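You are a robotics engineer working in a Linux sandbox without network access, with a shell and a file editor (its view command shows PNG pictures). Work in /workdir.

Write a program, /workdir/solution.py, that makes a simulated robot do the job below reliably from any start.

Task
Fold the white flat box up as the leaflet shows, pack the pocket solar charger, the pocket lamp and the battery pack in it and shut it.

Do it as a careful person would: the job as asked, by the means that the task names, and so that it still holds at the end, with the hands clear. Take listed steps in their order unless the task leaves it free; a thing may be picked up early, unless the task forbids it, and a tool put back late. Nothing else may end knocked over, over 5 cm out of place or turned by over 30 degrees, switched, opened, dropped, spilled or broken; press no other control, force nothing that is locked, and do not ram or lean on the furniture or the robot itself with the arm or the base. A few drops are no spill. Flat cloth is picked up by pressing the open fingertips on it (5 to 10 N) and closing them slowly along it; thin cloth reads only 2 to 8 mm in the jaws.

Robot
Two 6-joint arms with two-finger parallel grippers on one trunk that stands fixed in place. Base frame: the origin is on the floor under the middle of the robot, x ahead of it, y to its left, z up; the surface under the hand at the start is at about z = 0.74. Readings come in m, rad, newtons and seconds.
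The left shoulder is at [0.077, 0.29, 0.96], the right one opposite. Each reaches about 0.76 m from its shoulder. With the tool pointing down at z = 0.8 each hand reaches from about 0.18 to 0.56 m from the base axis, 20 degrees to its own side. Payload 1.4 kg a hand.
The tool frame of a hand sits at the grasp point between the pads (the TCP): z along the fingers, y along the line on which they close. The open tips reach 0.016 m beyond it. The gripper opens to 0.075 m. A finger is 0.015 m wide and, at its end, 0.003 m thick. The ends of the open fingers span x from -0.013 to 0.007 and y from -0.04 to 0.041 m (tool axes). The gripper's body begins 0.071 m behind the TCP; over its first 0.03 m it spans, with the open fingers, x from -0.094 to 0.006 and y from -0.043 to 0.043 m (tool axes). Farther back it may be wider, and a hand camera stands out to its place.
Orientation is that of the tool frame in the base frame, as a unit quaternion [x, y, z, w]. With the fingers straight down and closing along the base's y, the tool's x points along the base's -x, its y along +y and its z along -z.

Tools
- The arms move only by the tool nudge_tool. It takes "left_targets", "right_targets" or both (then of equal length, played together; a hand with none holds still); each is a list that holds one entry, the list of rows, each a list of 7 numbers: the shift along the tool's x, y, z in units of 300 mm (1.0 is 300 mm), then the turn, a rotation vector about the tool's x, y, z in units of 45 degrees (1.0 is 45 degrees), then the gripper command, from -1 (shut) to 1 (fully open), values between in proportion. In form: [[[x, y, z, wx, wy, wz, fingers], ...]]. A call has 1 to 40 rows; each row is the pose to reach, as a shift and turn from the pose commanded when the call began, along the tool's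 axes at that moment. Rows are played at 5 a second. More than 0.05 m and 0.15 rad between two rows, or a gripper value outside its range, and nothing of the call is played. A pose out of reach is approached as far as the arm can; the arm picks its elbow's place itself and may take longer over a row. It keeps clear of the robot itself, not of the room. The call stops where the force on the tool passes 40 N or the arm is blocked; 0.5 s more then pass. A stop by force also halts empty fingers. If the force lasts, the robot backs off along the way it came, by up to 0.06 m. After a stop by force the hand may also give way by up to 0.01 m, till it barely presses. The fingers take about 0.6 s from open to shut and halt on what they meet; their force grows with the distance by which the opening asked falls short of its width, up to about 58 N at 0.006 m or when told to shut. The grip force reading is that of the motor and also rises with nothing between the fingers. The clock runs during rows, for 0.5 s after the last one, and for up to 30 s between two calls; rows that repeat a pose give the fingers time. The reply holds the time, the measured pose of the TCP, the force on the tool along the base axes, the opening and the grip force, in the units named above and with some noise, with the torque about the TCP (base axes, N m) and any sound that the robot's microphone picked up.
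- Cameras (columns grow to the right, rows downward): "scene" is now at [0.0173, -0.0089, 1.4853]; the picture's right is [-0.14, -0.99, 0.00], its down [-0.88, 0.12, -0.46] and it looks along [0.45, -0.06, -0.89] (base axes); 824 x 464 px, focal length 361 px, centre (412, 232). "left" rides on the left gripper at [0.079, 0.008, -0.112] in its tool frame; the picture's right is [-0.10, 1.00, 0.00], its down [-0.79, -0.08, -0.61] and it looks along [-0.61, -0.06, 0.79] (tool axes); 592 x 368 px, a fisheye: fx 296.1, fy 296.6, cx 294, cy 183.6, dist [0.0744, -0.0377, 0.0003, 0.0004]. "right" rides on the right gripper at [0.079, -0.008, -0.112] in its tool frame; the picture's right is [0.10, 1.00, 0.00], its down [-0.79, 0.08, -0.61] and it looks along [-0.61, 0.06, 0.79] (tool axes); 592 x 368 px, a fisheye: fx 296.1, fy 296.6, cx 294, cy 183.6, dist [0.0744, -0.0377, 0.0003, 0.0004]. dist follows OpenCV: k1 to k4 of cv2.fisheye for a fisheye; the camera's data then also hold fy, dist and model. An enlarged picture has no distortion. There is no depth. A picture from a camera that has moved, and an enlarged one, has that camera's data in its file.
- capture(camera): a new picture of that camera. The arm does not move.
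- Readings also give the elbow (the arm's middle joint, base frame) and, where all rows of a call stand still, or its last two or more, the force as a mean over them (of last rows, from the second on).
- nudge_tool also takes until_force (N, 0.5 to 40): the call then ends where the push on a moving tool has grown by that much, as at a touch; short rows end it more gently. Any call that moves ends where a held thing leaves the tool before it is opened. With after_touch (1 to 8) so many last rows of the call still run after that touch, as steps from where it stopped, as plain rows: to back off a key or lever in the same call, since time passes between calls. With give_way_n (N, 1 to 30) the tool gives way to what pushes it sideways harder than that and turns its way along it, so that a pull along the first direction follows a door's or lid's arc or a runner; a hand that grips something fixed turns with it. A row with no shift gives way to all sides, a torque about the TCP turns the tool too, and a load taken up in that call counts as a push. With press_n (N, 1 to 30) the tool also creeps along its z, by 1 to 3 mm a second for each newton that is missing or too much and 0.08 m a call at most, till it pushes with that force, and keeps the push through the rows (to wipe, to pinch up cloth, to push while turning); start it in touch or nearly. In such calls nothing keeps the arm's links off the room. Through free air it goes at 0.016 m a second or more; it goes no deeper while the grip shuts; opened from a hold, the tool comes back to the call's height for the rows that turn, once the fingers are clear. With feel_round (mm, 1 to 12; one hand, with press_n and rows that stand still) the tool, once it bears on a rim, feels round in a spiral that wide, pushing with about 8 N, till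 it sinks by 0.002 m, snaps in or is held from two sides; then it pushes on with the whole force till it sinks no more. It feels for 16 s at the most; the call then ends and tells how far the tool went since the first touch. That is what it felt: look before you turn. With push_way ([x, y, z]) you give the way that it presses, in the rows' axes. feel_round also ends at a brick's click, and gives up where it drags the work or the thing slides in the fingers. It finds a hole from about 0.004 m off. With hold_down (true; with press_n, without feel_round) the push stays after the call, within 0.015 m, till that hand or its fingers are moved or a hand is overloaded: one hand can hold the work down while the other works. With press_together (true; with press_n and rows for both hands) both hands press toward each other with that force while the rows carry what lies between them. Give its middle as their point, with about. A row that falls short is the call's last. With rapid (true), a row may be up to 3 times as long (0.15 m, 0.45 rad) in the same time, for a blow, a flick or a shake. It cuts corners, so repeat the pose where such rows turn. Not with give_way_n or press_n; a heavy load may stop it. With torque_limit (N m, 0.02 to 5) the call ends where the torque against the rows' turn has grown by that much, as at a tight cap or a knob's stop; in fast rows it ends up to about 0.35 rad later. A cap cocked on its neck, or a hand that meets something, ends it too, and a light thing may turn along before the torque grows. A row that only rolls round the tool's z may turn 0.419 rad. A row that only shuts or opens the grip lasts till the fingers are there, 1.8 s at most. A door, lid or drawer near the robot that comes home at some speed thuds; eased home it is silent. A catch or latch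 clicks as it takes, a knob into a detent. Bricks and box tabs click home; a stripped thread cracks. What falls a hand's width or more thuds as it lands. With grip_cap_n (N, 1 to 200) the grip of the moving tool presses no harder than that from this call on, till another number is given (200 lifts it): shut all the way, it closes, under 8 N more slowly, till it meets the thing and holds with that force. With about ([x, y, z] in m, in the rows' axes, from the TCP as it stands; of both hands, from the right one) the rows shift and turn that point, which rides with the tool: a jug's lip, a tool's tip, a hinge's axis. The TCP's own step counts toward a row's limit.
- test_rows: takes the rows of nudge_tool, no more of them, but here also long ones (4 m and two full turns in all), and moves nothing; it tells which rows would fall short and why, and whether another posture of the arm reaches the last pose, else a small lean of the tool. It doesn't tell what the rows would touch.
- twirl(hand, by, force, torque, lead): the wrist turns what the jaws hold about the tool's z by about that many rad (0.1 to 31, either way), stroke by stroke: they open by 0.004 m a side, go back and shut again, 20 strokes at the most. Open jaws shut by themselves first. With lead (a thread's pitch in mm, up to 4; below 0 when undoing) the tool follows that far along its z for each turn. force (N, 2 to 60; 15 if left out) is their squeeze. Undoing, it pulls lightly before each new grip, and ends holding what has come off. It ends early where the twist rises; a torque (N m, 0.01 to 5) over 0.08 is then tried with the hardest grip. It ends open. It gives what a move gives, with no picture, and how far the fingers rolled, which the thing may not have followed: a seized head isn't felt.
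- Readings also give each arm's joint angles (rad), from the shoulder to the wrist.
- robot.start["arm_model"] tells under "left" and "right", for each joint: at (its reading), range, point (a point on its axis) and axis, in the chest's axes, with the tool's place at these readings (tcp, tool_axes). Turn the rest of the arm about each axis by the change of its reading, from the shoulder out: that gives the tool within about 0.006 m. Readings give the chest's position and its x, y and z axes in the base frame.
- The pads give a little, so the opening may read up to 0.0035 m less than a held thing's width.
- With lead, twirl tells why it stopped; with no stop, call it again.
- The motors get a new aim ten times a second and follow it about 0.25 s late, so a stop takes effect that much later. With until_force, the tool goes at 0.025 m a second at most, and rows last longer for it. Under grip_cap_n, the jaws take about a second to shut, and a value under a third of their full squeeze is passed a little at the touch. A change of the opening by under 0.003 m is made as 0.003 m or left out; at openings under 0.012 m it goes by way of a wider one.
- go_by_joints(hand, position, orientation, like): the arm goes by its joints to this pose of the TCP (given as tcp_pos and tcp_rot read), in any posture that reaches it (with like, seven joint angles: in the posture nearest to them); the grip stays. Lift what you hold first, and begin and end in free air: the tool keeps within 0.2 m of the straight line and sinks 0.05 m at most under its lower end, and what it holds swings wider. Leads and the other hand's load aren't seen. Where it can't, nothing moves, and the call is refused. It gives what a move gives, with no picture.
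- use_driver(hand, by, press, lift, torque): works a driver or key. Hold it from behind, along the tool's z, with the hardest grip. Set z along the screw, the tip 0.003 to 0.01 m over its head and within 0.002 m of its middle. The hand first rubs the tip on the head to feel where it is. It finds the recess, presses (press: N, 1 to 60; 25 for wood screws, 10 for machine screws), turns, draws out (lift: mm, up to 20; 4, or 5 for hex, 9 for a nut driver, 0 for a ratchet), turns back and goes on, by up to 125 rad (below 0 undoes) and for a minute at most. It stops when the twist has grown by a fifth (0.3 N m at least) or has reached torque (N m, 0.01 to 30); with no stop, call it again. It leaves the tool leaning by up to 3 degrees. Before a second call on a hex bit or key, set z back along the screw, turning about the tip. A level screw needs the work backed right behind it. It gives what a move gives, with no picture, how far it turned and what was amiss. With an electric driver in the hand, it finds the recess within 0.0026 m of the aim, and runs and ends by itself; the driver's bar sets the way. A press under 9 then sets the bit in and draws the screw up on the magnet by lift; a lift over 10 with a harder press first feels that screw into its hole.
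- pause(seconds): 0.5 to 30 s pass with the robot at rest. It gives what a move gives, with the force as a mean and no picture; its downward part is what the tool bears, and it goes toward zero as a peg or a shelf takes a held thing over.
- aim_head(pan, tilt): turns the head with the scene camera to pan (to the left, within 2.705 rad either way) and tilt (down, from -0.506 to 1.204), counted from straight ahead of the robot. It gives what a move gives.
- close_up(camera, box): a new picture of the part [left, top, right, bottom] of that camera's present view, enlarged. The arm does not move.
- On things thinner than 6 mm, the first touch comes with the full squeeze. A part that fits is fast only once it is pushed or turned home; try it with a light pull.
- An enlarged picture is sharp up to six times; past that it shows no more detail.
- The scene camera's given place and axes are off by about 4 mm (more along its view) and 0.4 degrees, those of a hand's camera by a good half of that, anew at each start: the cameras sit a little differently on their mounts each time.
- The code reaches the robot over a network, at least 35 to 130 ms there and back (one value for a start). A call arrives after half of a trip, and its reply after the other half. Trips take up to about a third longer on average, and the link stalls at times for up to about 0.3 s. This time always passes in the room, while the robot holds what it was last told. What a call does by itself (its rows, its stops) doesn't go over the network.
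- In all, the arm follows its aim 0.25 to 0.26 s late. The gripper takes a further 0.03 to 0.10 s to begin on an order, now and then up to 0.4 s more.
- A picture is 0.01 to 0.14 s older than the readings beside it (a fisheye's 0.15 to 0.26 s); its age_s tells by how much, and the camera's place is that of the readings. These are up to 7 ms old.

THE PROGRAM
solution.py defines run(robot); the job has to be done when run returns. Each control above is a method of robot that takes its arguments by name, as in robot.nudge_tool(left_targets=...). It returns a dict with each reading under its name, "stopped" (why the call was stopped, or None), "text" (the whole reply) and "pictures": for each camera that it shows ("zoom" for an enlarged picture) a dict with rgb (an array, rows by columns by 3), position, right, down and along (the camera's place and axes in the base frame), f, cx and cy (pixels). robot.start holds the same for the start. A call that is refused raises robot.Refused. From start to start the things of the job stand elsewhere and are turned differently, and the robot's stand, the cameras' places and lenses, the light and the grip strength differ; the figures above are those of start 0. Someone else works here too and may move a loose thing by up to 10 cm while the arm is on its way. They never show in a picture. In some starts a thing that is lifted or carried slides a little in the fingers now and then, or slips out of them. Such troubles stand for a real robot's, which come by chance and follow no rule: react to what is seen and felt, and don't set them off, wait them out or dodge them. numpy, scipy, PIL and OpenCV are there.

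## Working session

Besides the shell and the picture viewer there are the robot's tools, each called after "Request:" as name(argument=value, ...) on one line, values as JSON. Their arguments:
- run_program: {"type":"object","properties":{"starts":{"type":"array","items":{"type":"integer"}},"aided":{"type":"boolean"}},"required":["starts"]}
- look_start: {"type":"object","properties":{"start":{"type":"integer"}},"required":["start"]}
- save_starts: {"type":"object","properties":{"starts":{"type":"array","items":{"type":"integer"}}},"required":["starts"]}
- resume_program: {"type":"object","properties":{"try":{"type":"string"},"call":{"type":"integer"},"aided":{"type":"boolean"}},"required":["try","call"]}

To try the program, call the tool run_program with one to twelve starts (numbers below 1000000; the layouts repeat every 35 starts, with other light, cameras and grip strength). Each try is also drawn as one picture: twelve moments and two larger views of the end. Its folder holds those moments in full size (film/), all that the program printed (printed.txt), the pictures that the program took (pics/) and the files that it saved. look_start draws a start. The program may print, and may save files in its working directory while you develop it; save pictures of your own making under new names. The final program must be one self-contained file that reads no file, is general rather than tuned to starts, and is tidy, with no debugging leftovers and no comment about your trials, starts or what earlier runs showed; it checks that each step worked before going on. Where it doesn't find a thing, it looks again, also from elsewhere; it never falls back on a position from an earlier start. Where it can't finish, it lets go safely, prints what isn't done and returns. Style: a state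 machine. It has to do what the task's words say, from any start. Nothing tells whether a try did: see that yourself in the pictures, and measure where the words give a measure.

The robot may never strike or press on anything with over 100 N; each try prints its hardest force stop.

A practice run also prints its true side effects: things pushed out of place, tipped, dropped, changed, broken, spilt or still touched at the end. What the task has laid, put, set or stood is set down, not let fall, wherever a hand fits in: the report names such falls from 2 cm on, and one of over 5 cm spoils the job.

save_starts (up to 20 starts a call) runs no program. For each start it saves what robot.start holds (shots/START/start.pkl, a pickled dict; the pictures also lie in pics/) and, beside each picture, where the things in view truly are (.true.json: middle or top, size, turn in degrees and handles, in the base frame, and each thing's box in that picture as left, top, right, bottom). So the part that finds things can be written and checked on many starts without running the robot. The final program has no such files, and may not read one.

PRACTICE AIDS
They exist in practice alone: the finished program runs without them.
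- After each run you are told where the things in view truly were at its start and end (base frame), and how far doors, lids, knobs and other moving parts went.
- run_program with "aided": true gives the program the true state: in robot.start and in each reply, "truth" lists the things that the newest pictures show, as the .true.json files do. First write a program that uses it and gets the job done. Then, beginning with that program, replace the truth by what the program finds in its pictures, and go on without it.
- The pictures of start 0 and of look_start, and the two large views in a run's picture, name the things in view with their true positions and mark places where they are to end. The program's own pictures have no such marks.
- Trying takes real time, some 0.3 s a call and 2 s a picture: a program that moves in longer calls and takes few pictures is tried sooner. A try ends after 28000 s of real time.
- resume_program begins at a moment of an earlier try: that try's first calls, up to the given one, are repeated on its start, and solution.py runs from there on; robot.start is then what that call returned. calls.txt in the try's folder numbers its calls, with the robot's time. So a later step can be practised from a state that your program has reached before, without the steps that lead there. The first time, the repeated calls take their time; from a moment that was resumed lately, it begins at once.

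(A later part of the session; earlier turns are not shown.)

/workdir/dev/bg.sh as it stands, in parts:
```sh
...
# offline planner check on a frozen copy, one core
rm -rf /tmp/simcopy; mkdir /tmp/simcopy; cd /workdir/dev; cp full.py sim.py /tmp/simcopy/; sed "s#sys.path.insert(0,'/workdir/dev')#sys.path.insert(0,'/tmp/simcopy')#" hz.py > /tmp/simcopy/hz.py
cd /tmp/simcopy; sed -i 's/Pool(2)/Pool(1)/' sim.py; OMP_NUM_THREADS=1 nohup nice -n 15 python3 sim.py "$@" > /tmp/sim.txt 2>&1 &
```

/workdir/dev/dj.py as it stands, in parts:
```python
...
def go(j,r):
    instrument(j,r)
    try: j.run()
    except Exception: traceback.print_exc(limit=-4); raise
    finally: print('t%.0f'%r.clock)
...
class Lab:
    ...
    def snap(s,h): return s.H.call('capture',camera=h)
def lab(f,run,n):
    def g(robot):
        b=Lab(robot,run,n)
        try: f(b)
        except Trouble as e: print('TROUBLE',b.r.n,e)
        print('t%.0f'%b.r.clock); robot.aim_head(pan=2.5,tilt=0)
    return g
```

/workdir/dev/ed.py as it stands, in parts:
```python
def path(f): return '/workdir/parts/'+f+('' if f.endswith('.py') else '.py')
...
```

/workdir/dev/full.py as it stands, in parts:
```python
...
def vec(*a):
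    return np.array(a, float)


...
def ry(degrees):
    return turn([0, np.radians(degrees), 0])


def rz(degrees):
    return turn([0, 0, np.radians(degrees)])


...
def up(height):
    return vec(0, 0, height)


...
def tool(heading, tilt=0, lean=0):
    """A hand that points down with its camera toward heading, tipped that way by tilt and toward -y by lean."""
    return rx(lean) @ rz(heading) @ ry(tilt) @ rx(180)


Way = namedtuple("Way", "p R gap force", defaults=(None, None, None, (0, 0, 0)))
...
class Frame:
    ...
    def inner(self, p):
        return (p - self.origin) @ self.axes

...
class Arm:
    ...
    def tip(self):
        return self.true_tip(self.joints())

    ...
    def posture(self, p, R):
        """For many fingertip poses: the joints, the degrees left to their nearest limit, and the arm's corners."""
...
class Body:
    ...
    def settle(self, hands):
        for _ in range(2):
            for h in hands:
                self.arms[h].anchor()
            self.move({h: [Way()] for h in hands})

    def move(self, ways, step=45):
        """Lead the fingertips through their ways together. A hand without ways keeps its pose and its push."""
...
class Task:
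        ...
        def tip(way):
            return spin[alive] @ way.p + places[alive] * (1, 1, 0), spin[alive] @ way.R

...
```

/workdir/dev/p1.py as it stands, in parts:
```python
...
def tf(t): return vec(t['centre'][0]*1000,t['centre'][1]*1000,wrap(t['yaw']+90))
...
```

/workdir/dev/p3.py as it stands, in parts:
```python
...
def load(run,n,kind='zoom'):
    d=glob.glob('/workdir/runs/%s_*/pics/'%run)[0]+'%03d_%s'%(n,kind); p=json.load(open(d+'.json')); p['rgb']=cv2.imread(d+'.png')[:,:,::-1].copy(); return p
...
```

Request:
run_program(starts=[173,162], aided=true)

```text
start 173: the program ran to its end; ended at 224 s after 137 calls; force stops 1, the hardest at 40 N; side effects: none; picture: runs/169_start173/film.png
truly, at the start (base frame, m): white flat box middle [0.532, -0.215, 0.741], turned 82.0 degrees; pocket solar charger middle [0.495, 0.049, 0.748], turned 42.0 degrees; white flat box inside top [0.53, -0.215, 0.743], turned 82.0 degrees; pocket lamp middle [0.618, 0.01, 0.749], turned 9.0 degrees; battery pack middle [0.724, 0.093, 0.749], turned -173.0 degrees; white flat box lid flap middle [0.312, -0.182, 0.741], turned to -0.0 degrees (shut 90.0, open 0.0); white flat box left lid wing middle [0.362, -0.299, 0.741], turned to 0.0 degrees (shut 90.0, open 0.0); white flat box lid middle [0.38, -0.193, 0.741], turned to -0.0 degrees (shut 90.0, open 0.0); white flat box back wall middle [0.453, -0.204, 0.741], turned to -0.0 degrees (shut 90.0, open 0.0); white flat box left back ear middle [0.437, -0.321, 0.741], turned to 0.0 degrees (shut 90.0, open 0.0); white flat box right lid wing middle [0.394, -0.085, 0.741], turned to 0.0 degrees (shut 90.0, open 0.0); white flat box right back ear middle [0.472, -0.086, 0.741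], turned to 0.0 degrees (shut 90.0, open 0.0); white flat box left side middle [0.514, -0.333, 0.741], turned to 0.0 degrees (shut 90.0, open 0.0); white flat box right side middle [0.549, -0.097, 0.741], turned to 0.0 degrees (shut 90.0, open 0.0); white flat box front wall middle [0.61, -0.227, 0.741], turned to -0.0 degrees (shut 90.0, open 0.0); white flat box left front ear middle [0.595, -0.345, 0.741], turned to -0.0 degrees (shut 90.0, open 0.0)
truly, at the end (base frame, m): white flat box middle [0.532, -0.215, 0.741], turned 82.0 degrees; pocket solar charger middle [0.493, 0.04, 0.748], turned 47.0 degrees; white flat box inside top [0.53, -0.215, 0.743], turned 82.0 degrees; pocket lamp middle [0.607, 0.106, 0.749], turned 103.0 degrees; battery pack middle [0.724, 0.093, 0.749], turned -173.0 degrees; white flat box left lid wing middle [0.362, -0.299, 0.741], turned to 0.0 degrees (shut 90.0, open 0.0); white flat box left back ear middle [0.437, -0.321, 0.741], turned to 0.0 degrees (shut 90.0, open 0.0); white flat box lid flap middle [0.312, -0.182, 0.741], turned to -0.0 degrees (shut 90.0, open 0.0); white flat box left side middle [0.514, -0.333, 0.741], turned to 0.0 degrees (shut 90.0, open 0.0); white flat box lid middle [0.38, -0.193, 0.741], turned to -0.0 degrees (shut 90.0, open 0.0); white flat box back wall middle [0.453, -0.204, 0.741], turned to -0.0 degrees (shut 90.0, open 0.0); white flat box left front ear middle [0.595, -0.345, 0.741], turned to -0.0 degrees (shut 90.0, open 0.0)
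truly, parts that move: white flat box lid flap turns from 90 (shut) to 0 (open) degrees: -0 at the start, -0 to -0 on the way, -0 at the end; white flat box left lid wing turns from 90 (shut) to 0 (open) degrees: 0 at the start, 0 to 0 on the way, 0 at the end; white flat box lid turns from 90 (shut) to 0 (open) degrees: -0 at the start, -0 to -0 on the way, -0 at the end; white flat box back wall turns from 90 (shut) to 0 (open) degrees: -0 at the start, -0 to -0 on the way, -0 at the end; white flat box left back ear turns from 90 (shut) to 0 (open) degrees: 0 at the start, 0 to 0 on the way, 0 at the end; white flat box right lid wing turns from 90 (shut) to 0 (open) degrees: 0 at the start, 0 to 0 on the way, 0 at the end; white flat box right back ear turns from 90 (shut) to 0 (open) degrees: 0 at the start, 0 to 0 on the way, 0 at the end; white flat box left side turns from 90 (shut) to 0 (open) degrees: 0 at the start, 0 to 0 on the way, 0 at the end
Sl46:l(600,100) Dl55:b(642,10) Dl55:b(642,10) Dl55:b(642,9) Dl55:b(642,10) LOOP
Not done: fold up the right side; fold up the left side; turn in the right ears; turn in the left ears; roll the front wall over and lock it; bend up the right wing; bend up the left wing; bend up the flap; pack the solar charger; pack the lamp; pack the battery pack; shut the lid.
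t223

start 162: the program ran to its end; ended at 332 s after 309 calls; force stops 0; side effects: pk pack on the floor; picture: runs/169_start162/film.png
truly, at the start (base frame, m): white flat box middle [0.235, -0.312, 0.741], turned -135.0 degrees; pocket solar charger middle [0.291, -0.014, 0.748], turned -126.0 degrees; white flat box inside top [0.236, -0.313, 0.743], turned -135.0 degrees; pocket lamp middle [0.368, -0.118, 0.749], turned 148.0 degrees; battery pack middle [0.444, -0.228, 0.749], turned 156.0 degrees; white flat box lid middle [0.343, -0.421, 0.741], turned to -0.0 degrees (shut 90.0, open 0.0); white flat box back wall middle [0.291, -0.368, 0.741], turned to -0.0 degrees (shut 90.0, open 0.0); white flat box lid flap middle [0.392, -0.47, 0.741], turned to 0.0 degrees (shut 90.0, open 0.0); white flat box left lid wing middle [0.421, -0.347, 0.741], turned to 0.0 degrees (shut 90.0, open 0.0); white flat box left back ear middle [0.375, -0.284, 0.741], turned to 0.0 degrees (shut 90.0, open 0.0); white flat box right lid wing middle [0.268, -0.499, 0.741], turned to 0.0 degrees (shut 90.0, open 0.0); white flat box left front ear middle [0.262, -0.17, 0.741], turned to -0.0 degrees (shut 90.0, open 0.0); white flat box right back ear middle [0.206, -0.452, 0.741], turned to 0.0 degrees (shut 90.0, open 0.0); white flat box left side middle [0.32, -0.228, 0.741], turned to 0.0 degrees (shut 90.0, open 0.0); white flat box right side middle [0.15, -0.396, 0.741], turned to 0.0 degrees (shut 90.0, open 0.0); white flat box inner wall middle [0.143, -0.219, 0.741], turned to -0.0 degrees (shut 90.0, open 0.0)
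truly, at the end (base frame, m): white flat box middle [0.346, -0.236, 0.742], turned -86.0 degrees; pocket solar charger middle [0.291, -0.014, 0.748], turned -126.0 degrees; white flat box inside top [0.348, -0.235, 0.743], turned -86.0 degrees; pocket lamp middle [0.375, -0.056, 0.749], turned 135.0 degrees; battery pack middle [0.413, 0.153, 0.009], turned -103.0 degrees; white flat box right front ear middle [0.274, -0.361, 0.742], turned to 0.1 degrees (shut 90.0, open 0.0); white flat box right side middle [0.355, -0.354, 0.742], turned to 0.1 degrees (shut 90.0, open 0.0); white flat box right back ear middle [0.434, -0.348, 0.742], turned to 0.0 degrees (shut 90.0, open 0.0); white flat box wall top middle [0.241, -0.244, 0.742], turned to -0.0 degrees (shut 90.0, open 0.0); white flat box front wall middle [0.267, -0.242, 0.742], turned to 0.0 degrees (shut 90.0, open 0.0); white flat box inner wall middle [0.216, -0.246, 0.742], turned to -0.0 degrees (shut 90.0, open 0.0); box leaflet middle [0.061, -0.683, 0.873], turned -126.0 degrees; white flat box right lid wing middle [0.51, -0.331, 0.742], turned to 0.1 degrees (shut 90.0, open 0.0); white flat box back wall middle [0.425, -0.229, 0.742], turned to -0.0 degrees (shut 90.0, open 0.0); white flat box lid middle [0.499, -0.224, 0.742], turned to 0.0 degrees (shut 90.0, open 0.0); white flat box left front ear middle [0.255, -0.123, 0.742], turned to 0.1 degrees (shut 90.0, open 0.0)
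truly, parts that move: white flat box lid turns from 90 (shut) to 0 (open) degrees: -0 at the start, -0 to -0 on the way, 0 at the end; white flat box back wall turns from 90 (shut) to 0 (open) degrees: -0 at the start, -0.1 to -0 on the way, -0 at the end; white flat box lid flap turns from 90 (shut) to 0 (open) degrees: 0 at the start, 0 to 0 on the way, -0 at the end; white flat box left lid wing turns from 90 (shut) to 0 (open) degrees: 0 at the start, 0 to 0 on the way, -0 at the end; white flat box left back ear turns from 90 (shut) to 0 (open) degrees: 0 at the start, -0.2 to 0.5 on the way, 0.5 at the end; white flat box right lid wing turns from 90 (shut) to 0 (open) degrees: 0 at the start, 0 to 0.1 on the way, 0.1 at the end; white flat box left front ear turns from 90 (shut) to 0 (open) degrees: -0 at the start, -0 to 0.1 on the way, 0.1 at the end; white flat box right back ear turns from 90 (shut) to 0 (open) degrees: 0 at the start, 0 to 0 on the way, 0 at the end
Hr(347,-229,4) #114 While in 'inspect': the battery pack is not to be seen.
#152 While in 'inspect': the battery pack is not to be seen.
#190 While in 'inspect': the battery pack is not to be seen.
#228 While in 'inspect': the battery pack is not to be seen.
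#266 While in 'inspect': the battery pack is not to be seen.
#304 While in 'inspect': the battery pack is not to be seen.
Not done: fold up the right side; fold up the left side; turn in the right ears; turn in the left ears; roll the front wall over and lock it; bend up the right wing; bend up the left wing; bend up the flap; pack the solar charger; pack the lamp; pack the battery pack; shut the lid.
t332
```

```bash
cd /workdir/runs; cat 169_start173/trace.txt | head -40; echo; head -30 169_start162/trace.txt; sed -n 1,95p 169_start162/calls.txt | cut -c1-60 | awk 'NR%3==0' | tr '\n' ';'
```

```text
  agree #5 0.85
  agree #5 0.74
  agree #5 0.64
  agree #41 0.95
  seen #42 [ 529.5 -218.5  171.5]  
cal [(9, array([ 0.3,  1.6,  0.1,  1.2,  2.6, -3.1]), array([ 4.4, -8.6, -0.4]), '0.72')]
  agree #71 0.95
  seen #72 [ 528.5 -218.5  171.5]  
cal [(9, array([ 0.3,  1.6,  0.1,  1.2,  2.6, -3.1]), array([ 4.4, -8.6, -0.4]), '0.72'), (9, array([ 0.1,  0.4,  0.4,  1.5,  0.6, -0.6]), array([ 7.9, -3.2, -2.1]), '0.74')]
== Sl46:l(600,100) #72 t109 [ 528.5 -218.5  171.5] 
  0 #76 l(-50 -245 46) F(1 1 0) w67.3  
  confirm lamp [ 3.  0. -2.]
  0 #78 l(-55 -246 55) F(-3 0 -2) w67.3  
  1 #79 l(-54 -246 19) F(1 0 -1) w32.9  
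  0 #84 l(-16 -325 18) F(-1 -0 -2) w32.9  
  1 #85 l(-14 -324 87) F(0 -0 1) w51.8  
  agree #87 0.95
  seen #88 [ 529.5 -218.5  171.5]  
== Dl55:b(642,10) #88 t137 [ 529.5 -218.5  171.5] 
  0 #92 l(-144 -333 60) F(-1 0 1) w11.8  
  confirm battery pack [ 3.5 -1.8 -0.5]
  0 #94 l(-150 -332 70) F(-4 1 0) w11.8  
  1 #95 l(-144 -331 19) F(-0 1 -7) w11.8  
  0 #97 l(-80 -248 100) F(-1 -0 1) w11.8  
  agree #99 0.95
  seen #100 [ 529.  -218.5  171.5]  
== Dl55:b(642,10) #100 t158 [ 529.  -218.5  171.5] 
  0 #104 l(-146 -334 65) F(-1 -0 1) w11.8  
  confirm battery pack [ 2.  -0.8  0.5]
  0 #106 l(-149 -334 66) F(-2 -1 -0) w11.8  
   STOP 107 stopped in row 5 (left hand): the force on the tool passed its limit at 40 N (the readings
  1 #108 l(-143 -332 19) F(-1 1 -6) w11.8  
  0 #110 l(-77 -244 96) F(-1 1 2) w11.8  
  agree #112 0.95
  seen #113 [ 529.  -218.5  171.5]  
== Dl55:b(642,9) #113 t181 [ 529.  -218.5  171.5] 
  0 #117 l(-145 -333 62) F(2 1 -0) w12.4  
  confirm battery pack [0. 0. 0.]
  0 #119 l(-145 -333 62) F(0 0 -1) w12.4  
  1 #120 l(-141 -336 19) F(-2 -1 -6) w12.4  

  agree #5 0.70
  agree #5 0.95
  agree #5 0.84
  agree #41 0.93
  seen #41 [ 227.  -309.   -45.7]  
cal [(8, array([-0.1,  1.6, -0.4, -5. , -0.1, -2. ]), array([-29.1,   2.1,   1.6]), '0.68')]
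  agree #70 0.92
  seen #70 [ 227.  -309.   -45.5]  
cal [(8, array([-0.1,  1.6, -0.4, -5. , -0.1, -2. ]), array([-29.1,   2.1,   1.6]), '0.68'), (8, array([-0.3,  0.2,  0.1,  1.9,  1.1, -0.9]), array([ 0.7,  7.7, -5.7]), '0.96')]
== Hr(347,-229,4) #70 t115 [ 227.  -309.   -45.5] 
  agree #75 0.90
  0 #75 r(74 126 14) F(-0 0 -0) w40.3  
  1 #76 r(74 127 1) F(-0 -0 -2) w40.3  
  2 #77 r(76 112 1) F(-1 -4 -1) w40.3  box(-1 -5 -1|0)
  7 #78 r(78 111 -2) F(-1 -1 -7) w38.5  box(-2 -7 -1|0)
   TEXT 80 heard: thud, thud
  0 #80 r(74 119 91) F(0 1 0) w41.6  box(-10 -3 -1|0)
  agree #82 0.95
TROUBLE #114 the battery pack is not to be seen
== recover #114
  agree #120 0.96
TROUBLE #152 the battery pack is not to be seen
== recover #152
  agree #158 0.95
TROUBLE #190 the battery pack is not to be seen
== recover #190
  agree #196 0.95
TROUBLE #228 the battery pack is not to be seen
== recover #228
  agree #234 0.96
3 9.6 s nudge_tool;6 11.6 s close_up;9 12.3 s capture;12 16.0 s capture;15 21.6 s capture;18 25.8 s capture;21 30.3 s capture;24 33.9 s capture;27 38.6 s capture;30 42.1 s capture;33 45.6 s capture;36 49.6 s capture;39 55.9 s capture;42 65.1 s nudge_tool;45 69.9 s nudge_tool;48 76.7 s nudge_tool;51 80.3 s nudge_tool;54 84.3 s nudge_tool;57 90.7 s nudge_tool;60 96.7 s nudge_tool;63 102.0 s nudge_tool;66 109.0 s nudge_tool;69 114.7 s nudge_tool;72 126.7 s nudge_tool;75 128.3 s close_up;78 134.2 s nudge_tool;81 143.2 s nudge_tool;84 143.6 s capture;87 147.6 s nudge_tool;90 149.4 s aim_head;93 151.4 s aim_head;
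```

View /workdir/runs/169_start162/film.png

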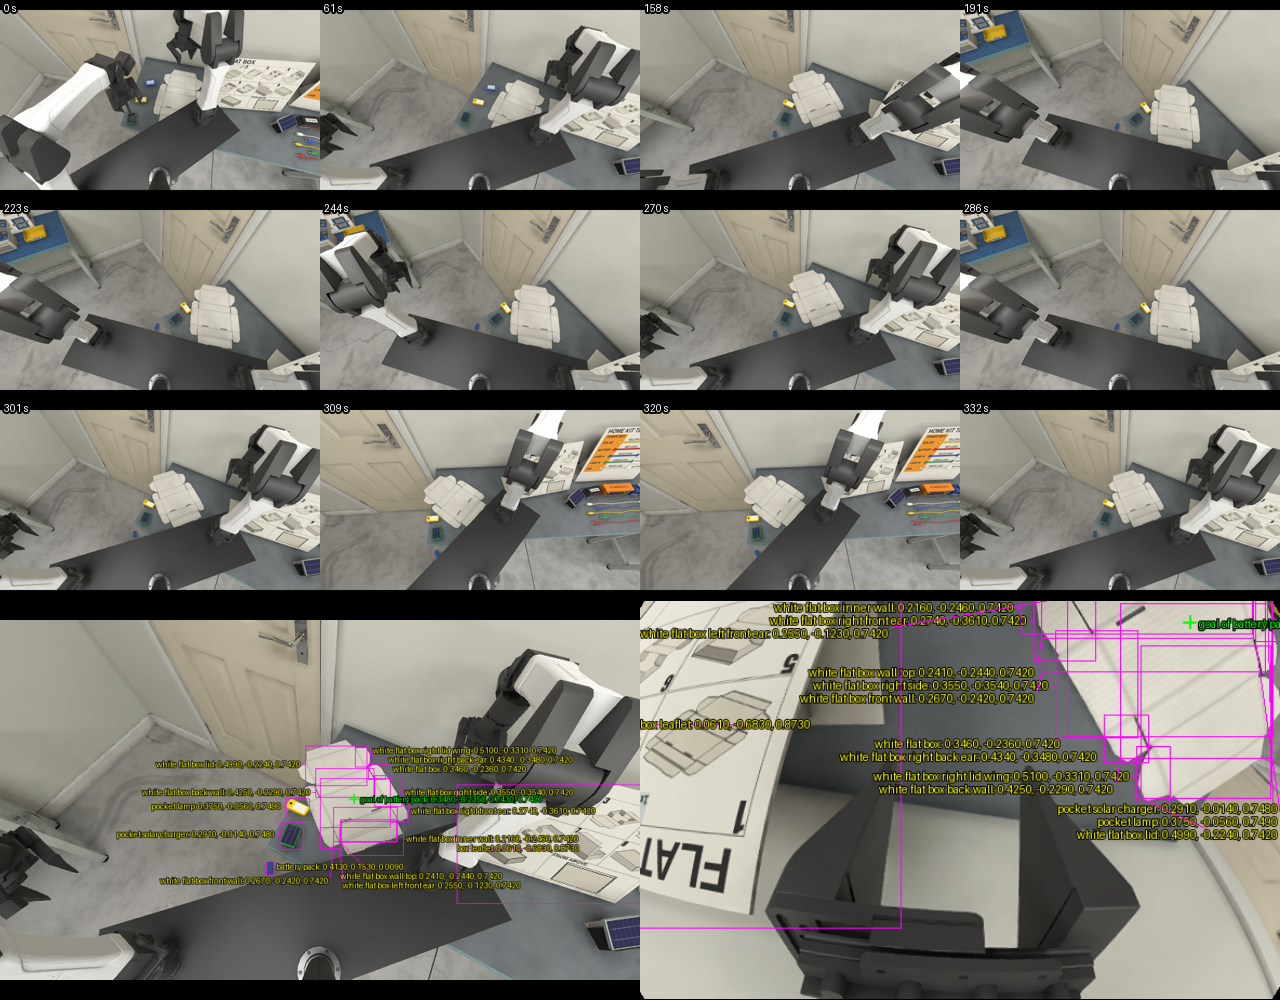

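View /workdir/runs/169_start173/film.png

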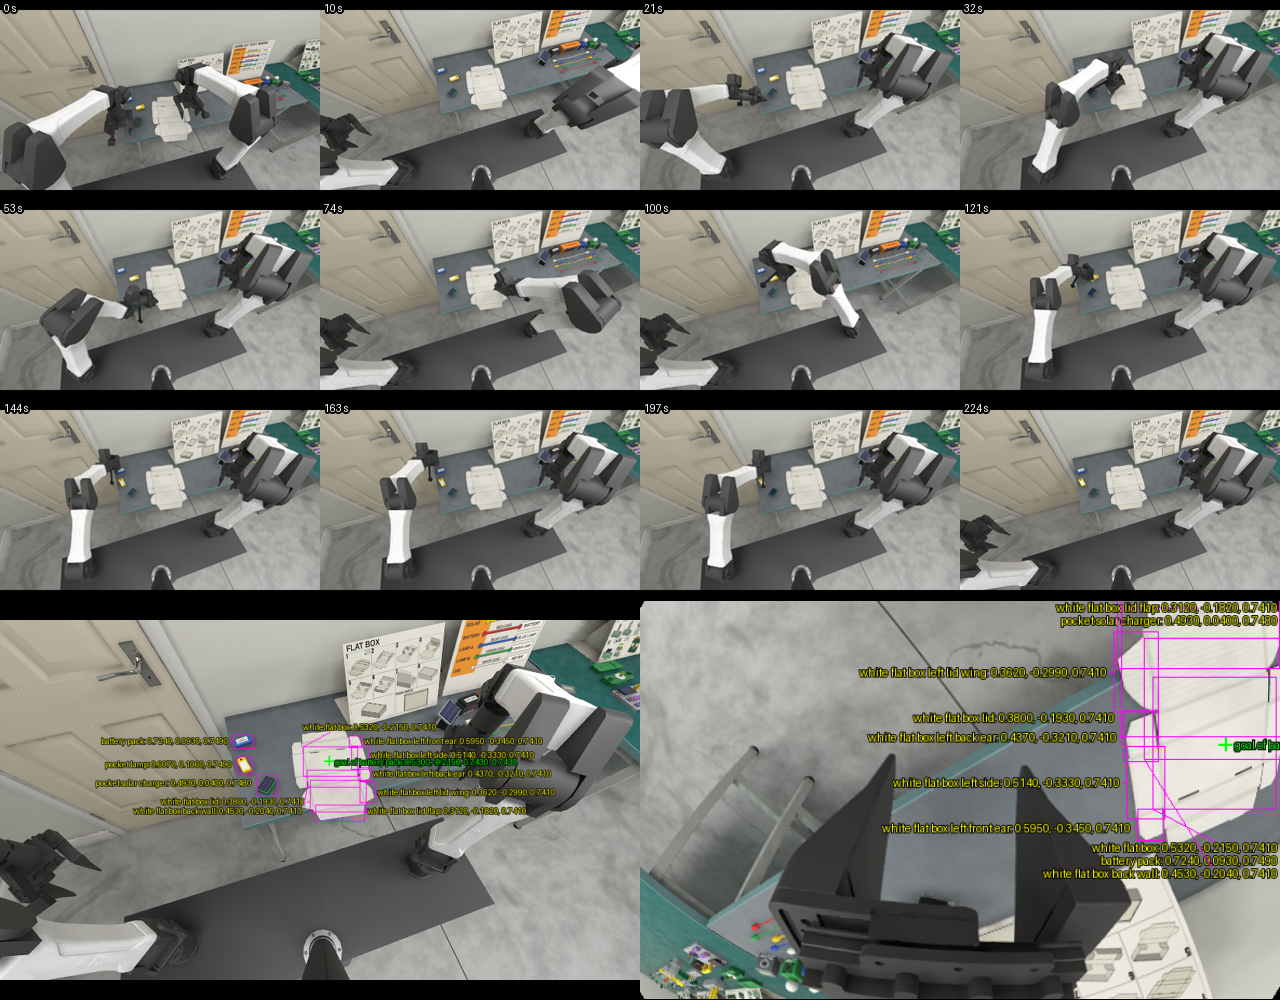

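```bash
cd /workdir/runs; ls 169_start173/film 169_start173/pics | grep -v json | tr '\n' ' '; python3 - <<'E'
import cv2,glob,numpy as np
fs=sorted(glob.glob('169_start173/film/*.png'))
ims=[cv2.imread(f) for f in fs[8:11]]
print([i.shape for i in ims])
ims=[cv2.resize(i[100:260,180:340],None,fx=3,fy=3,interpolation=cv2.INTER_CUBIC) for i in ims]
h=cv2.imread(sorted(glob.glob('169_start173/pics/*left.png'))[-1]); h=cv2.resize(h,None,fx=480/368,fy=480/368)
cv2.imwrite('../pics/t.png',np.hstack(ims+[h]))
E
grep -rn -i "camera" ../dev/NOTES* ../notes* 2>/dev/null | head
```

```text
169_start173/film: 00_0s.png 01_10s.png 02_21s.png 03_32s.png 04_53s.png 05_74s.png 06_100s.png 07_121s.png 08_144s.png 09_163s.png 10_197s.png 11_224s.png  169_start173/pics: 000_left.png 000_right.png 000_scene.png 006_scene.png 007_zoom.png 008_scene.png 009_zoom.png 010_scene.png 013_scene.png 017_left.png 021_left.png 024_left.png 028_left.png 031_left.png 035_left.png 038_left.png 042_left.png 046_left.png 049_zoom.png 050_zoom.png 054_right.png 057_right.png 061_right.png 065_right.png 068_right.png 072_right.png 075_right.png 079_right.png 082_right.png 085_zoom.png 086_zoom.png 092_left.png 105_zoom.png 106_zoom.png 112_left.png 119_zoom.png 120_zoom.png 126_left.png 134_zoom.png 135_zoom.png 141_left.png 148_zoom.png 149_zoom.png 155_left.png 162_zoom.png 163_zoom.png [(400, 640, 3), (400, 640, 3), (400, 640, 3)]
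```

View /workdir/pics/t.png

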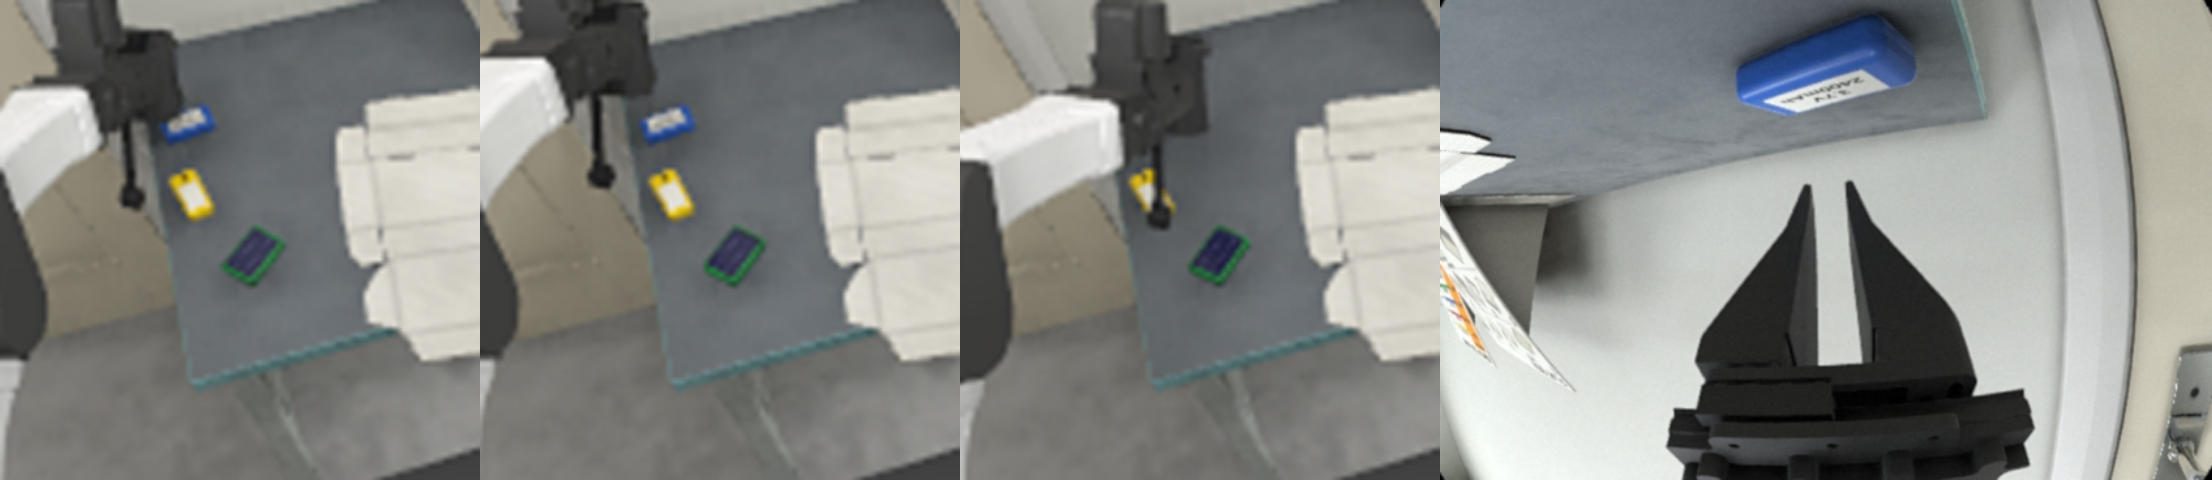

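```bash
cd /workdir; cat > solution.py <<'E'
import sys; sys.path.insert(0,'/workdir/dev')
from dj import *
def f(b):
    H,E=b.H,b.E; a=H.arms['left']; it=E.items['battery pack']
    def rep(tag):
        t=b.r.truth.get('battery pack'); p,R=a.tip()
        print(tag,it.inner(p),'cam z %.0f'%(p+R@vec(85,0,-136))[2],'tilt %.1f'%np.degrees(np.arccos(-R[2,2])),a.push,vec(*t['middle'])*1000)
    R=tool(163,55); p=it.origin+up(25)
    H.go('left',Way(p+up(75),R,12)); H.move({'left':[Way(p+up(40))]}); H.settle(['left']); rep('hover')
    for z in (10,5,0):
        H.move({'left':[Way(p+up(z))]},5); rep('z%d'%z)
    b.snap('left')
    for F in (3,6,10):
        H.move({'left':[Way(p,None,None,up(-F))]*2},5); rep('F%d'%F)
    b.snap('left'); d=rz(163)@vec(1,0,0)
    for s in (10,20,30,40):
        H.move({'left':[Way(p+d*s,None,None,up(-10))]*2},5); b.snap('left'); rep('s%d'%s)
    H.move({'left':[Way(p+d*40+up(70))]},20)
run=lab(f,'169_start173',88)
E
python3 -c "import solution"
```

```text
(no output)
```

Request:
resume_program(try="169_start173", call=88, aided=true)

```text
start 173: the program crashed; ended at 144 s after 4 calls; force stops 0; side effects: none; picture: runs/170_start173/film.png
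truly, at the start (base frame, m): white flat box middle [0.532, -0.215, 0.741], turned 82.0 degrees; pocket solar charger middle [0.495, 0.049, 0.748], turned 42.0 degrees; white flat box inside top [0.53, -0.215, 0.743], turned 82.0 degrees; pocket lamp middle [0.618, 0.01, 0.749], turned 9.0 degrees; battery pack middle [0.724, 0.093, 0.749], turned -173.0 degrees; white flat box lid flap middle [0.312, -0.182, 0.741], turned to -0.0 degrees (shut 90.0, open 0.0); white flat box left lid wing middle [0.362, -0.299, 0.741], turned to 0.0 degrees (shut 90.0, open 0.0); white flat box lid middle [0.38, -0.193, 0.741], turned to -0.0 degrees (shut 90.0, open 0.0); white flat box back wall middle [0.453, -0.204, 0.741], turned to -0.0 degrees (shut 90.0, open 0.0); white flat box left back ear middle [0.437, -0.321, 0.741], turned to 0.0 degrees (shut 90.0, open 0.0); white flat box right lid wing middle [0.394, -0.085, 0.741], turned to 0.0 degrees (shut 90.0, open 0.0); white flat box right back ear middle [0.472, -0.086, 0.741], turned to 0.0 degrees (shut 90.0, open 0.0); white flat box left side middle [0.514, -0.333, 0.741], turned to 0.0 degrees (shut 90.0, open 0.0); white flat box right side middle [0.549, -0.097, 0.741], turned to 0.0 degrees (shut 90.0, open 0.0); white flat box front wall middle [0.61, -0.227, 0.741], turned to -0.0 degrees (shut 90.0, open 0.0); white flat box left front ear middle [0.595, -0.345, 0.741], turned to -0.0 degrees (shut 90.0, open 0.0)
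truly, at the end (base frame, m): white flat box middle [0.532, -0.215, 0.741], turned 82.0 degrees; pocket solar charger middle [0.495, 0.049, 0.748], turned 42.0 degrees; white flat box inside top [0.53, -0.215, 0.743], turned 82.0 degrees; pocket lamp middle [0.607, 0.106, 0.749], turned 103.0 degrees; battery pack middle [0.724, 0.093, 0.749], turned -173.0 degrees; white flat box right front ear middle [0.63, -0.11, 0.741], turned to -0.0 degrees (shut 90.0, open 0.0); white flat box right side middle [0.549, -0.097, 0.741], turned to 0.0 degrees (shut 90.0, open 0.0); white flat box left lid wing middle [0.362, -0.299, 0.741], turned to 0.0 degrees (shut 90.0, open 0.0); white flat box right back ear middle [0.472, -0.086, 0.741], turned to 0.0 degrees (shut 90.0, open 0.0); white flat box left back ear middle [0.437, -0.321, 0.741], turned to 0.0 degrees (shut 90.0, open 0.0); white flat box inner wall middle [0.661, -0.235, 0.741], turned to -0.0 degrees (shut 90.0, open 0.0); white flat box wall top middle [0.636, -0.231, 0.741], turned to -0.0 degrees (shut 90.0, open 0.0); white flat box front wall middle [0.61, -0.227, 0.741], turned to -0.0 degrees (shut 90.0, open 0.0); white flat box lid flap middle [0.312, -0.182, 0.741], turned to -0.0 degrees (shut 90.0, open 0.0); white flat box left side middle [0.514, -0.333, 0.741], turned to 0.0 degrees (shut 90.0, open 0.0); white flat box lid middle [0.38, -0.193, 0.741], turned to -0.0 degrees (shut 90.0, open 0.0)
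truly, parts that move: white flat box lid flap turns from 90 (shut) to 0 (open) degrees: -0 at the start, -0 to -0 on the way, -0 at the end; white flat box left lid wing turns from 90 (shut) to 0 (open) degrees: 0 at the start, 0 to 0 on the way, 0 at the end; white flat box lid turns from 90 (shut) to 0 (open) degrees: -0 at the start, -0 to -0 on the way, -0 at the end; white flat box back wall turns from 90 (shut) to 0 (open) degrees: -0 at the start, -0 to -0 on the way, -0 at the end; white flat box left back ear turns from 90 (shut) to 0 (open) degrees: 0 at the start, 0 to 0 on the way, 0 at the end; white flat box right lid wing turns from 90 (shut) to 0 (open) degrees: 0 at the start, 0 to 0 on the way, 0 at the end; white flat box right back ear turns from 90 (shut) to 0 (open) degrees: 0 at the start, 0 to 0 on the way, 0 at the end; white flat box left side turns from 90 (shut) to 0 (open) degrees: 0 at the start, 0 to 0 on the way, 0 at the end
Traceback (most recent call last):
  File "/workdir/dev/dj.py", line 131, in g
    try: f(b)
         ~^^^
  File "solution.py", line 9, in f
    H.go('left',Way(p+up(75),R,12)); H.move({'left':[Way(p+up(40))]}); H.settle(['left']); rep('hover')
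                                                                                           ~~~^^^^^^^^^
  File "solution.py", line 7, in rep
    print(tag,it.inner(p),'cam z %.0f'%(p+R@vec(85,0,-136))[2],'tilt %.1f'%np.degrees(np.arccos(-R[2,2])),a.push,vec(*t['middle'])*1000)
                                                                                                                      ~^^^^^^^^^^
KeyError: 'middle'
```

```bash
cd /workdir; grep -n "def tf" -A3 dev/p1.py; sed -i "s/vec(\*t\['middle'\])\*1000/tf(t)/" solution.py; python3 - <<'E'
import pickle,sys; sys.path.insert(0,'dev')
from dj import *
print(pickle.load(open('runs/169_start173/ck/88.pkl','rb'))[4]['battery pack'])
E
```

```text
6:def tf(t): return vec(t['centre'][0]*1000,t['centre'][1]*1000,wrap(t['yaw']+90))
7-def survey(D):
8-    L,R=[Arm(h,D['start']) for h in HANDS]; AS=[fig(L,L.rest()),fig(R,survey_pose(R))]; AR=[fig(L,L.rest()),fig(R,R.rest())]
9-    v=View(D['survey']['pictures']['scene']); t0=time.time(); C=box_candidates(v,FLAT); best=[]
{'name': 'battery pack', 'centre': [0.724, 0.093, 0.749], 'size': [0.038, 0.069, 0.019], 'yaw': -173.0, 'tilt': 0, 'foot_top_z': [0.74, 0.759]}
```

Request:
resume_program(try="169_start173", call=88, aided=true)

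```text
start 173: the program ran to its end; ended at 154 s after 12 calls; force stops 0; side effects: none; picture: runs/171_start173/film.png
truly, at the start (base frame, m): white flat box middle [0.532, -0.215, 0.741], turned 82.0 degrees; pocket solar charger middle [0.495, 0.049, 0.748], turned 42.0 degrees; white flat box inside top [0.53, -0.215, 0.743], turned 82.0 degrees; pocket lamp middle [0.618, 0.01, 0.749], turned 9.0 degrees; battery pack middle [0.724, 0.093, 0.749], turned -173.0 degrees; white flat box lid flap middle [0.312, -0.182, 0.741], turned to -0.0 degrees (shut 90.0, open 0.0); white flat box left lid wing middle [0.362, -0.299, 0.741], turned to 0.0 degrees (shut 90.0, open 0.0); white flat box lid middle [0.38, -0.193, 0.741], turned to -0.0 degrees (shut 90.0, open 0.0); white flat box back wall middle [0.453, -0.204, 0.741], turned to -0.0 degrees (shut 90.0, open 0.0); white flat box left back ear middle [0.437, -0.321, 0.741], turned to 0.0 degrees (shut 90.0, open 0.0); white flat box right lid wing middle [0.394, -0.085, 0.741], turned to 0.0 degrees (shut 90.0, open 0.0); white flat box right back ear middle [0.472, -0.086, 0.741], turned to 0.0 degrees (shut 90.0, open 0.0); white flat box left side middle [0.514, -0.333, 0.741], turned to 0.0 degrees (shut 90.0, open 0.0); white flat box right side middle [0.549, -0.097, 0.741], turned to 0.0 degrees (shut 90.0, open 0.0); white flat box front wall middle [0.61, -0.227, 0.741], turned to -0.0 degrees (shut 90.0, open 0.0); white flat box left front ear middle [0.595, -0.345, 0.741], turned to -0.0 degrees (shut 90.0, open 0.0)
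truly, at the end (base frame, m): white flat box middle [0.532, -0.215, 0.741], turned 82.0 degrees; pocket solar charger middle [0.495, 0.049, 0.748], turned 42.0 degrees; white flat box inside top [0.53, -0.215, 0.743], turned 82.0 degrees; pocket lamp middle [0.607, 0.106, 0.749], turned 103.0 degrees; battery pack middle [0.724, 0.093, 0.749], turned -173.0 degrees; white flat box right front ear middle [0.63, -0.11, 0.741], turned to -0.0 degrees (shut 90.0, open 0.0); white flat box right side middle [0.549, -0.097, 0.741], turned to 0.0 degrees (shut 90.0, open 0.0); white flat box left lid wing middle [0.362, -0.299, 0.741], turned to 0.0 degrees (shut 90.0, open 0.0); white flat box right back ear middle [0.472, -0.086, 0.741], turned to 0.0 degrees (shut 90.0, open 0.0); white flat box left back ear middle [0.437, -0.321, 0.741], turned to 0.0 degrees (shut 90.0, open 0.0); white flat box inner wall middle [0.661, -0.235, 0.741], turned to -0.0 degrees (shut 90.0, open 0.0); white flat box wall top middle [0.636, -0.231, 0.741], turned to -0.0 degrees (shut 90.0, open 0.0); white flat box front wall middle [0.61, -0.227, 0.741], turned to -0.0 degrees (shut 90.0, open 0.0); white flat box lid flap middle [0.312, -0.182, 0.741], turned to -0.0 degrees (shut 90.0, open 0.0); white flat box left side middle [0.514, -0.333, 0.741], turned to 0.0 degrees (shut 90.0, open 0.0); white flat box lid middle [0.38, -0.193, 0.741], turned to -0.0 degrees (shut 90.0, open 0.0)
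truly, parts that move: white flat box lid flap turns from 90 (shut) to 0 (open) degrees: -0 at the start, -0 to -0 on the way, -0 at the end; white flat box left lid wing turns from 90 (shut) to 0 (open) degrees: 0 at the start, 0 to 0 on the way, 0 at the end; white flat box lid turns from 90 (shut) to 0 (open) degrees: -0 at the start, -0 to -0 on the way, -0 at the end; white flat box back wall turns from 90 (shut) to 0 (open) degrees: -0 at the start, -0 to -0 on the way, -0 at the end; white flat box left back ear turns from 90 (shut) to 0 (open) degrees: 0 at the start, 0 to 0 on the way, 0 at the end; white flat box right lid wing turns from 90 (shut) to 0 (open) degrees: 0 at the start, 0 to 0 on the way, 0 at the end; white flat box right back ear turns from 90 (shut) to 0 (open) degrees: 0 at the start, 0 to 0 on the way, 0 at the end; white flat box left side turns from 90 (shut) to 0 (open) degrees: 0 at the start, 0 to 0 on the way, 0 at the end
hover [-0.3 -0.1 64.6] cam z 73 tilt 55.0 [ 1.3 -0.3 -0.2] [724.  93. -83.]
z10 [ 0.  -1.4 34.4] cam z 43 tilt 54.8 [ 1.7 -1.2  0.1] [724.  93. -83.]
z5 [-0.1 -1.4 29.8] cam z 39 tilt 54.8 [ 0.1 -0.2 -1.2] [724.  93. -83.]
z0 [-0.1 -0.7 22.8] cam z 32 tilt 54.6 [ 1.4 -0.1 -0.6] [724.  93. -83.]
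F3 [ 2.1 -1.2 21. ] cam z 31 tilt 54.3 [-1.7  0.1 -2.6] [724.  93. -83.]
F6 [ 2.9  0.2 19.1] cam z 31 tilt 53.6 [ 0.9 -0.7 -5.9] [724.  93. -83.]
TROUBLE 99 stopped in row 2 (left hand): the arm was blocked (hand on something outside); the commanded pose is now the measured one
t151
```

```bash
cd /workdir; cat > solution.py <<'E'
import sys; sys.path.insert(0,'/workdir/dev')
from dj import *
def f(b):
    H,E=b.H,b.E; a=H.arms['left']; it=E.items['battery pack']
    def rep(tag):
        t=b.r.truth.get('battery pack'); p,R=a.tip()
        print(tag,p,'cam z %.0f'%(p+R@vec(85,0,-136))[2],'tilt %.1f'%np.degrees(np.arccos(-R[2,2])),a.push,tf(t))
    R=rz(163)@ry(56)@tool(90); p=it.origin+up(21)
    H.go('left',Way(p+up(75),R,0)); H.move({'left':[Way(p+up(40))]}); H.settle(['left']); rep('hover')
    for z in (10,0):
        H.move({'left':[Way(p+up(z))]},5); rep('z%d'%z)
    for F in (3,6):
        H.move({'left':[Way(p,None,None,up(-F))]*2},5); rep('F%d'%F)
    b.snap('left'); d=rz(215)@vec(1,0,0)
    for s in (15,30,60):
        H.move({'left':[Way(p+d*s,None,None,up(-6))]*2},6); b.snap('left'); rep('s%d'%s)
    H.move({'left':[Way(p+d*60+up(70))]},20)
    R=tool(160,57); p=vec(735,-30,40)
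    H.go('left',Way(p+up(40),R,12)); H.settle(['left'])
    for z in (40,32,26,22,18,14,10,6):
        H.move({'left':[Way(p*(1,1,0)+up(z))]},5); rep('z%d'%z)
        if a.push[2]<-8: break
    H.move({'left':[Way(p+up(50))]})
run=lab(f,'169_start173',88)
E
python3 -c "
from solution import *
a=pickle.load(open('runs/169_start173/ck/88.pkl','rb'))[0]['left']
for r in (90,-90): print(a.posture(vec(722,90,21),rz(163)@ry(56)@tool(r))[1])
print(a.posture(vec(735,-30,20),tool(160,57))[1])"
```

```text
16.88938248829215
16.87659224235202
-10.026761414789405
```

```bash
cd /workdir; sed -i 's/R=tool(160,57); p=vec(735,-30,40)/R=tool(156,57); p=vec(690,-25,40)/' solution.py; python3 -c "
from solution import *
a=pickle.load(open('runs/169_start173/ck/88.pkl','rb'))[0]['left']
print(a.posture(vec(690,-25,20),tool(156,57))[1], vec(690,-25,20)+tool(156,57)@vec(85,0,-136))"
```

```text
8.055337054900074 [543.5  40.2  22.8]
```

```bash
cd /workdir; sed -i 's/R=tool(156,57); p=vec(690,-25,40)/R=tool(155,60); p=vec(702,-45,50)/; s/for z in (40,32,26,22,18,14,10,6)/for z in (50,42,36,32,28,24,20,16,12)/' solution.py; python3 -c "
from solution import *
a=pickle.load(open('runs/169_start173/ck/88.pkl','rb'))[0]['left']
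print(a.posture(vec(702,-45,20),tool(155,60))[1], vec(702,-45,20)+tool(155,60)@vec(85,0,-136))"
```

```text
3.374719367843471 [556.7  22.7  14.4]
```

Request:
resume_program(try="169_start173", call=88, aided=true)

```text
start 173: the program ran to its end; ended at 175 s after 30 calls; force stops 0; side effects: none; picture: runs/172_start173/film.png
truly, at the start (base frame, m): white flat box middle [0.532, -0.215, 0.741], turned 82.0 degrees; pocket solar charger middle [0.495, 0.049, 0.748], turned 42.0 degrees; white flat box inside top [0.53, -0.215, 0.743], turned 82.0 degrees; pocket lamp middle [0.618, 0.01, 0.749], turned 9.0 degrees; battery pack middle [0.724, 0.093, 0.749], turned -173.0 degrees; white flat box lid flap middle [0.312, -0.182, 0.741], turned to -0.0 degrees (shut 90.0, open 0.0); white flat box left lid wing middle [0.362, -0.299, 0.741], turned to 0.0 degrees (shut 90.0, open 0.0); white flat box lid middle [0.38, -0.193, 0.741], turned to -0.0 degrees (shut 90.0, open 0.0); white flat box back wall middle [0.453, -0.204, 0.741], turned to -0.0 degrees (shut 90.0, open 0.0); white flat box left back ear middle [0.437, -0.321, 0.741], turned to 0.0 degrees (shut 90.0, open 0.0); white flat box right lid wing middle [0.394, -0.085, 0.741], turned to 0.0 degrees (shut 90.0, open 0.0); white flat box right back ear middle [0.472, -0.086, 0.741], turned to 0.0 degrees (shut 90.0, open 0.0); white flat box left side middle [0.514, -0.333, 0.741], turned to 0.0 degrees (shut 90.0, open 0.0); white flat box right side middle [0.549, -0.097, 0.741], turned to 0.0 degrees (shut 90.0, open 0.0); white flat box front wall middle [0.61, -0.227, 0.741], turned to -0.0 degrees (shut 90.0, open 0.0); white flat box left front ear middle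 [0.595, -0.345, 0.741], turned to -0.0 degrees (shut 90.0, open 0.0)
truly, at the end (base frame, m): white flat box middle [0.532, -0.215, 0.741], turned 82.0 degrees; pocket solar charger middle [0.495, 0.049, 0.748], turned 42.0 degrees; white flat box inside top [0.53, -0.215, 0.743], turned 82.0 degrees; pocket lamp middle [0.592, 0.102, 0.749], turned 102.0 degrees; battery pack middle [0.724, 0.093, 0.749], turned -173.0 degrees; white flat box right front ear middle [0.63, -0.11, 0.741], turned to -0.0 degrees (shut 90.0, open 0.0); white flat box right side middle [0.549, -0.097, 0.741], turned to 0.0 degrees (shut 90.0, open 0.0); white flat box inner wall middle [0.661, -0.235, 0.741], turned to -0.0 degrees (shut 90.0, open 0.0); white flat box wall top middle [0.636, -0.231, 0.741], turned to -0.0 degrees (shut 90.0, open 0.0); white flat box front wall middle [0.61, -0.227, 0.741], turned to -0.0 degrees (shut 90.0, open 0.0); white flat box right back ear middle [0.472, -0.086, 0.741], turned to 0.0 degrees (shut 90.0, open 0.0); white flat box left lid wing middle [0.362, -0.299, 0.741], turned to 0.0 degrees (shut 90.0, open 0.0); white flat box back wall middle [0.453, -0.204, 0.741], turned to -0.0 degrees (shut 90.0, open 0.0); white flat box left back ear middle [0.437, -0.321, 0.741], turned to 0.0 degrees (shut 90.0, open 0.0); white flat box right lid wing middle [0.394, -0.085, 0.741], turned to 0.0 degrees (shut 90.0, open 0.0); white flat box left front ear middle [0.595, -0.345, 0.741], turned to -0.0 degrees (shut 90.0, open 0.0)
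truly, parts that move: white flat box lid flap turns from 90 (shut) to 0 (open) degrees: -0 at the start, -0 to -0 on the way, -0 at the end; white flat box left lid wing turns from 90 (shut) to 0 (open) degrees: 0 at the start, 0 to 0 on the way, 0 at the end; white flat box lid turns from 90 (shut) to 0 (open) degrees: -0 at the start, -0 to -0 on the way, -0 at the end; white flat box back wall turns from 90 (shut) to 0 (open) degrees: -0 at the start, -0 to -0 on the way, -0 at the end; white flat box left back ear turns from 90 (shut) to 0 (open) degrees: 0 at the start, 0 to 0 on the way, 0 at the end; white flat box right lid wing turns from 90 (shut) to 0 (open) degrees: 0 at the start, 0 to 0 on the way, 0 at the end; white flat box right back ear turns from 90 (shut) to 0 (open) degrees: 0 at the start, 0 to 0 on the way, 0 at the end; white flat box left side turns from 90 (shut) to 0 (open) degrees: 0 at the start, 0 to 0 on the way, 0 at the end
hover [722.2  91.   59.9] cam z 137 tilt 55.7 [ 3.9 -0.2 -0.7] [724.  93. -83.]
z10 [723.   89.3  32. ] cam z 108 tilt 55.9 [ 1.2 -0.5 -0.1] [724.  93. -83.]
z0 [723.6  89.6  21.8] cam z 98 tilt 55.9 [ 0.9 -1.1 -0.1] [724.  93. -83.]
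F3 [721.3  90.   16.9] cam z 95 tilt 55.0 [ 1.4 -0.1 -2.1] [724.  93. -83.]
F6 [721.5  91.3  15.3] cam z 93 tilt 54.8 [-1.1 -0.6 -5.1] [724.  93. -83.]
s15 [713.5  88.9  15.8] cam z 93 tilt 55.5 [-1.7 -0.2 -4.3] [724.  93. -83.]
s30 [686.1  81.2  -3.2] cam z 80 tilt 51.5 [ 4.5 -3.3 -7.9] [724.  93. -83.]
s60 [670.9  74.6  -2. ] cam z 79 tilt 52.5 [-4.1 -0.8 -2.7] [724.  93. -83.]
z50 [702.9 -47.4  60.1] cam z 53 tilt 60.7 [-0.3 -0.2 -0.6] [724.  93. -83.]
z42 [702.3 -46.8  52. ] cam z 45 tilt 60.5 [-0.2 -1.  -1.3] [724.  93. -83.]
z36 [702.3 -47.1  44.7] cam z 38 tilt 60.4 [ 0.4 -0.6  0.3] [724.  93. -83.]
z32 [703.8 -48.2  43.2] cam z 34 tilt 61.1 [ 0.2 -0.6 -0.1] [724.  93. -83.]
z28 [704.1 -48.4  40.5] cam z 31 tilt 61.2 [ 0.1 -0.5  0.1] [724.  93. -83.]
z24 [703.6 -48.5  36.6] cam z 28 tilt 61.1 [ 2.1 -1.3 -1.7] [724.  93. -83.]
z20 [703.9 -48.8  28.5] cam z 20 tilt 60.9 [ 3.1 -1.5 -0. ] [724.  93. -83.]
z16 [705.1 -47.1  25.9] cam z 18 tilt 61.0 [ 4.6 -2.5 -1.1] [724.  93. -83.]
z12 [703.6 -48.3  21.9] cam z 14 tilt 60.8 [ 0.6 -1.  -0.8] [724.  93. -83.]
t172
```

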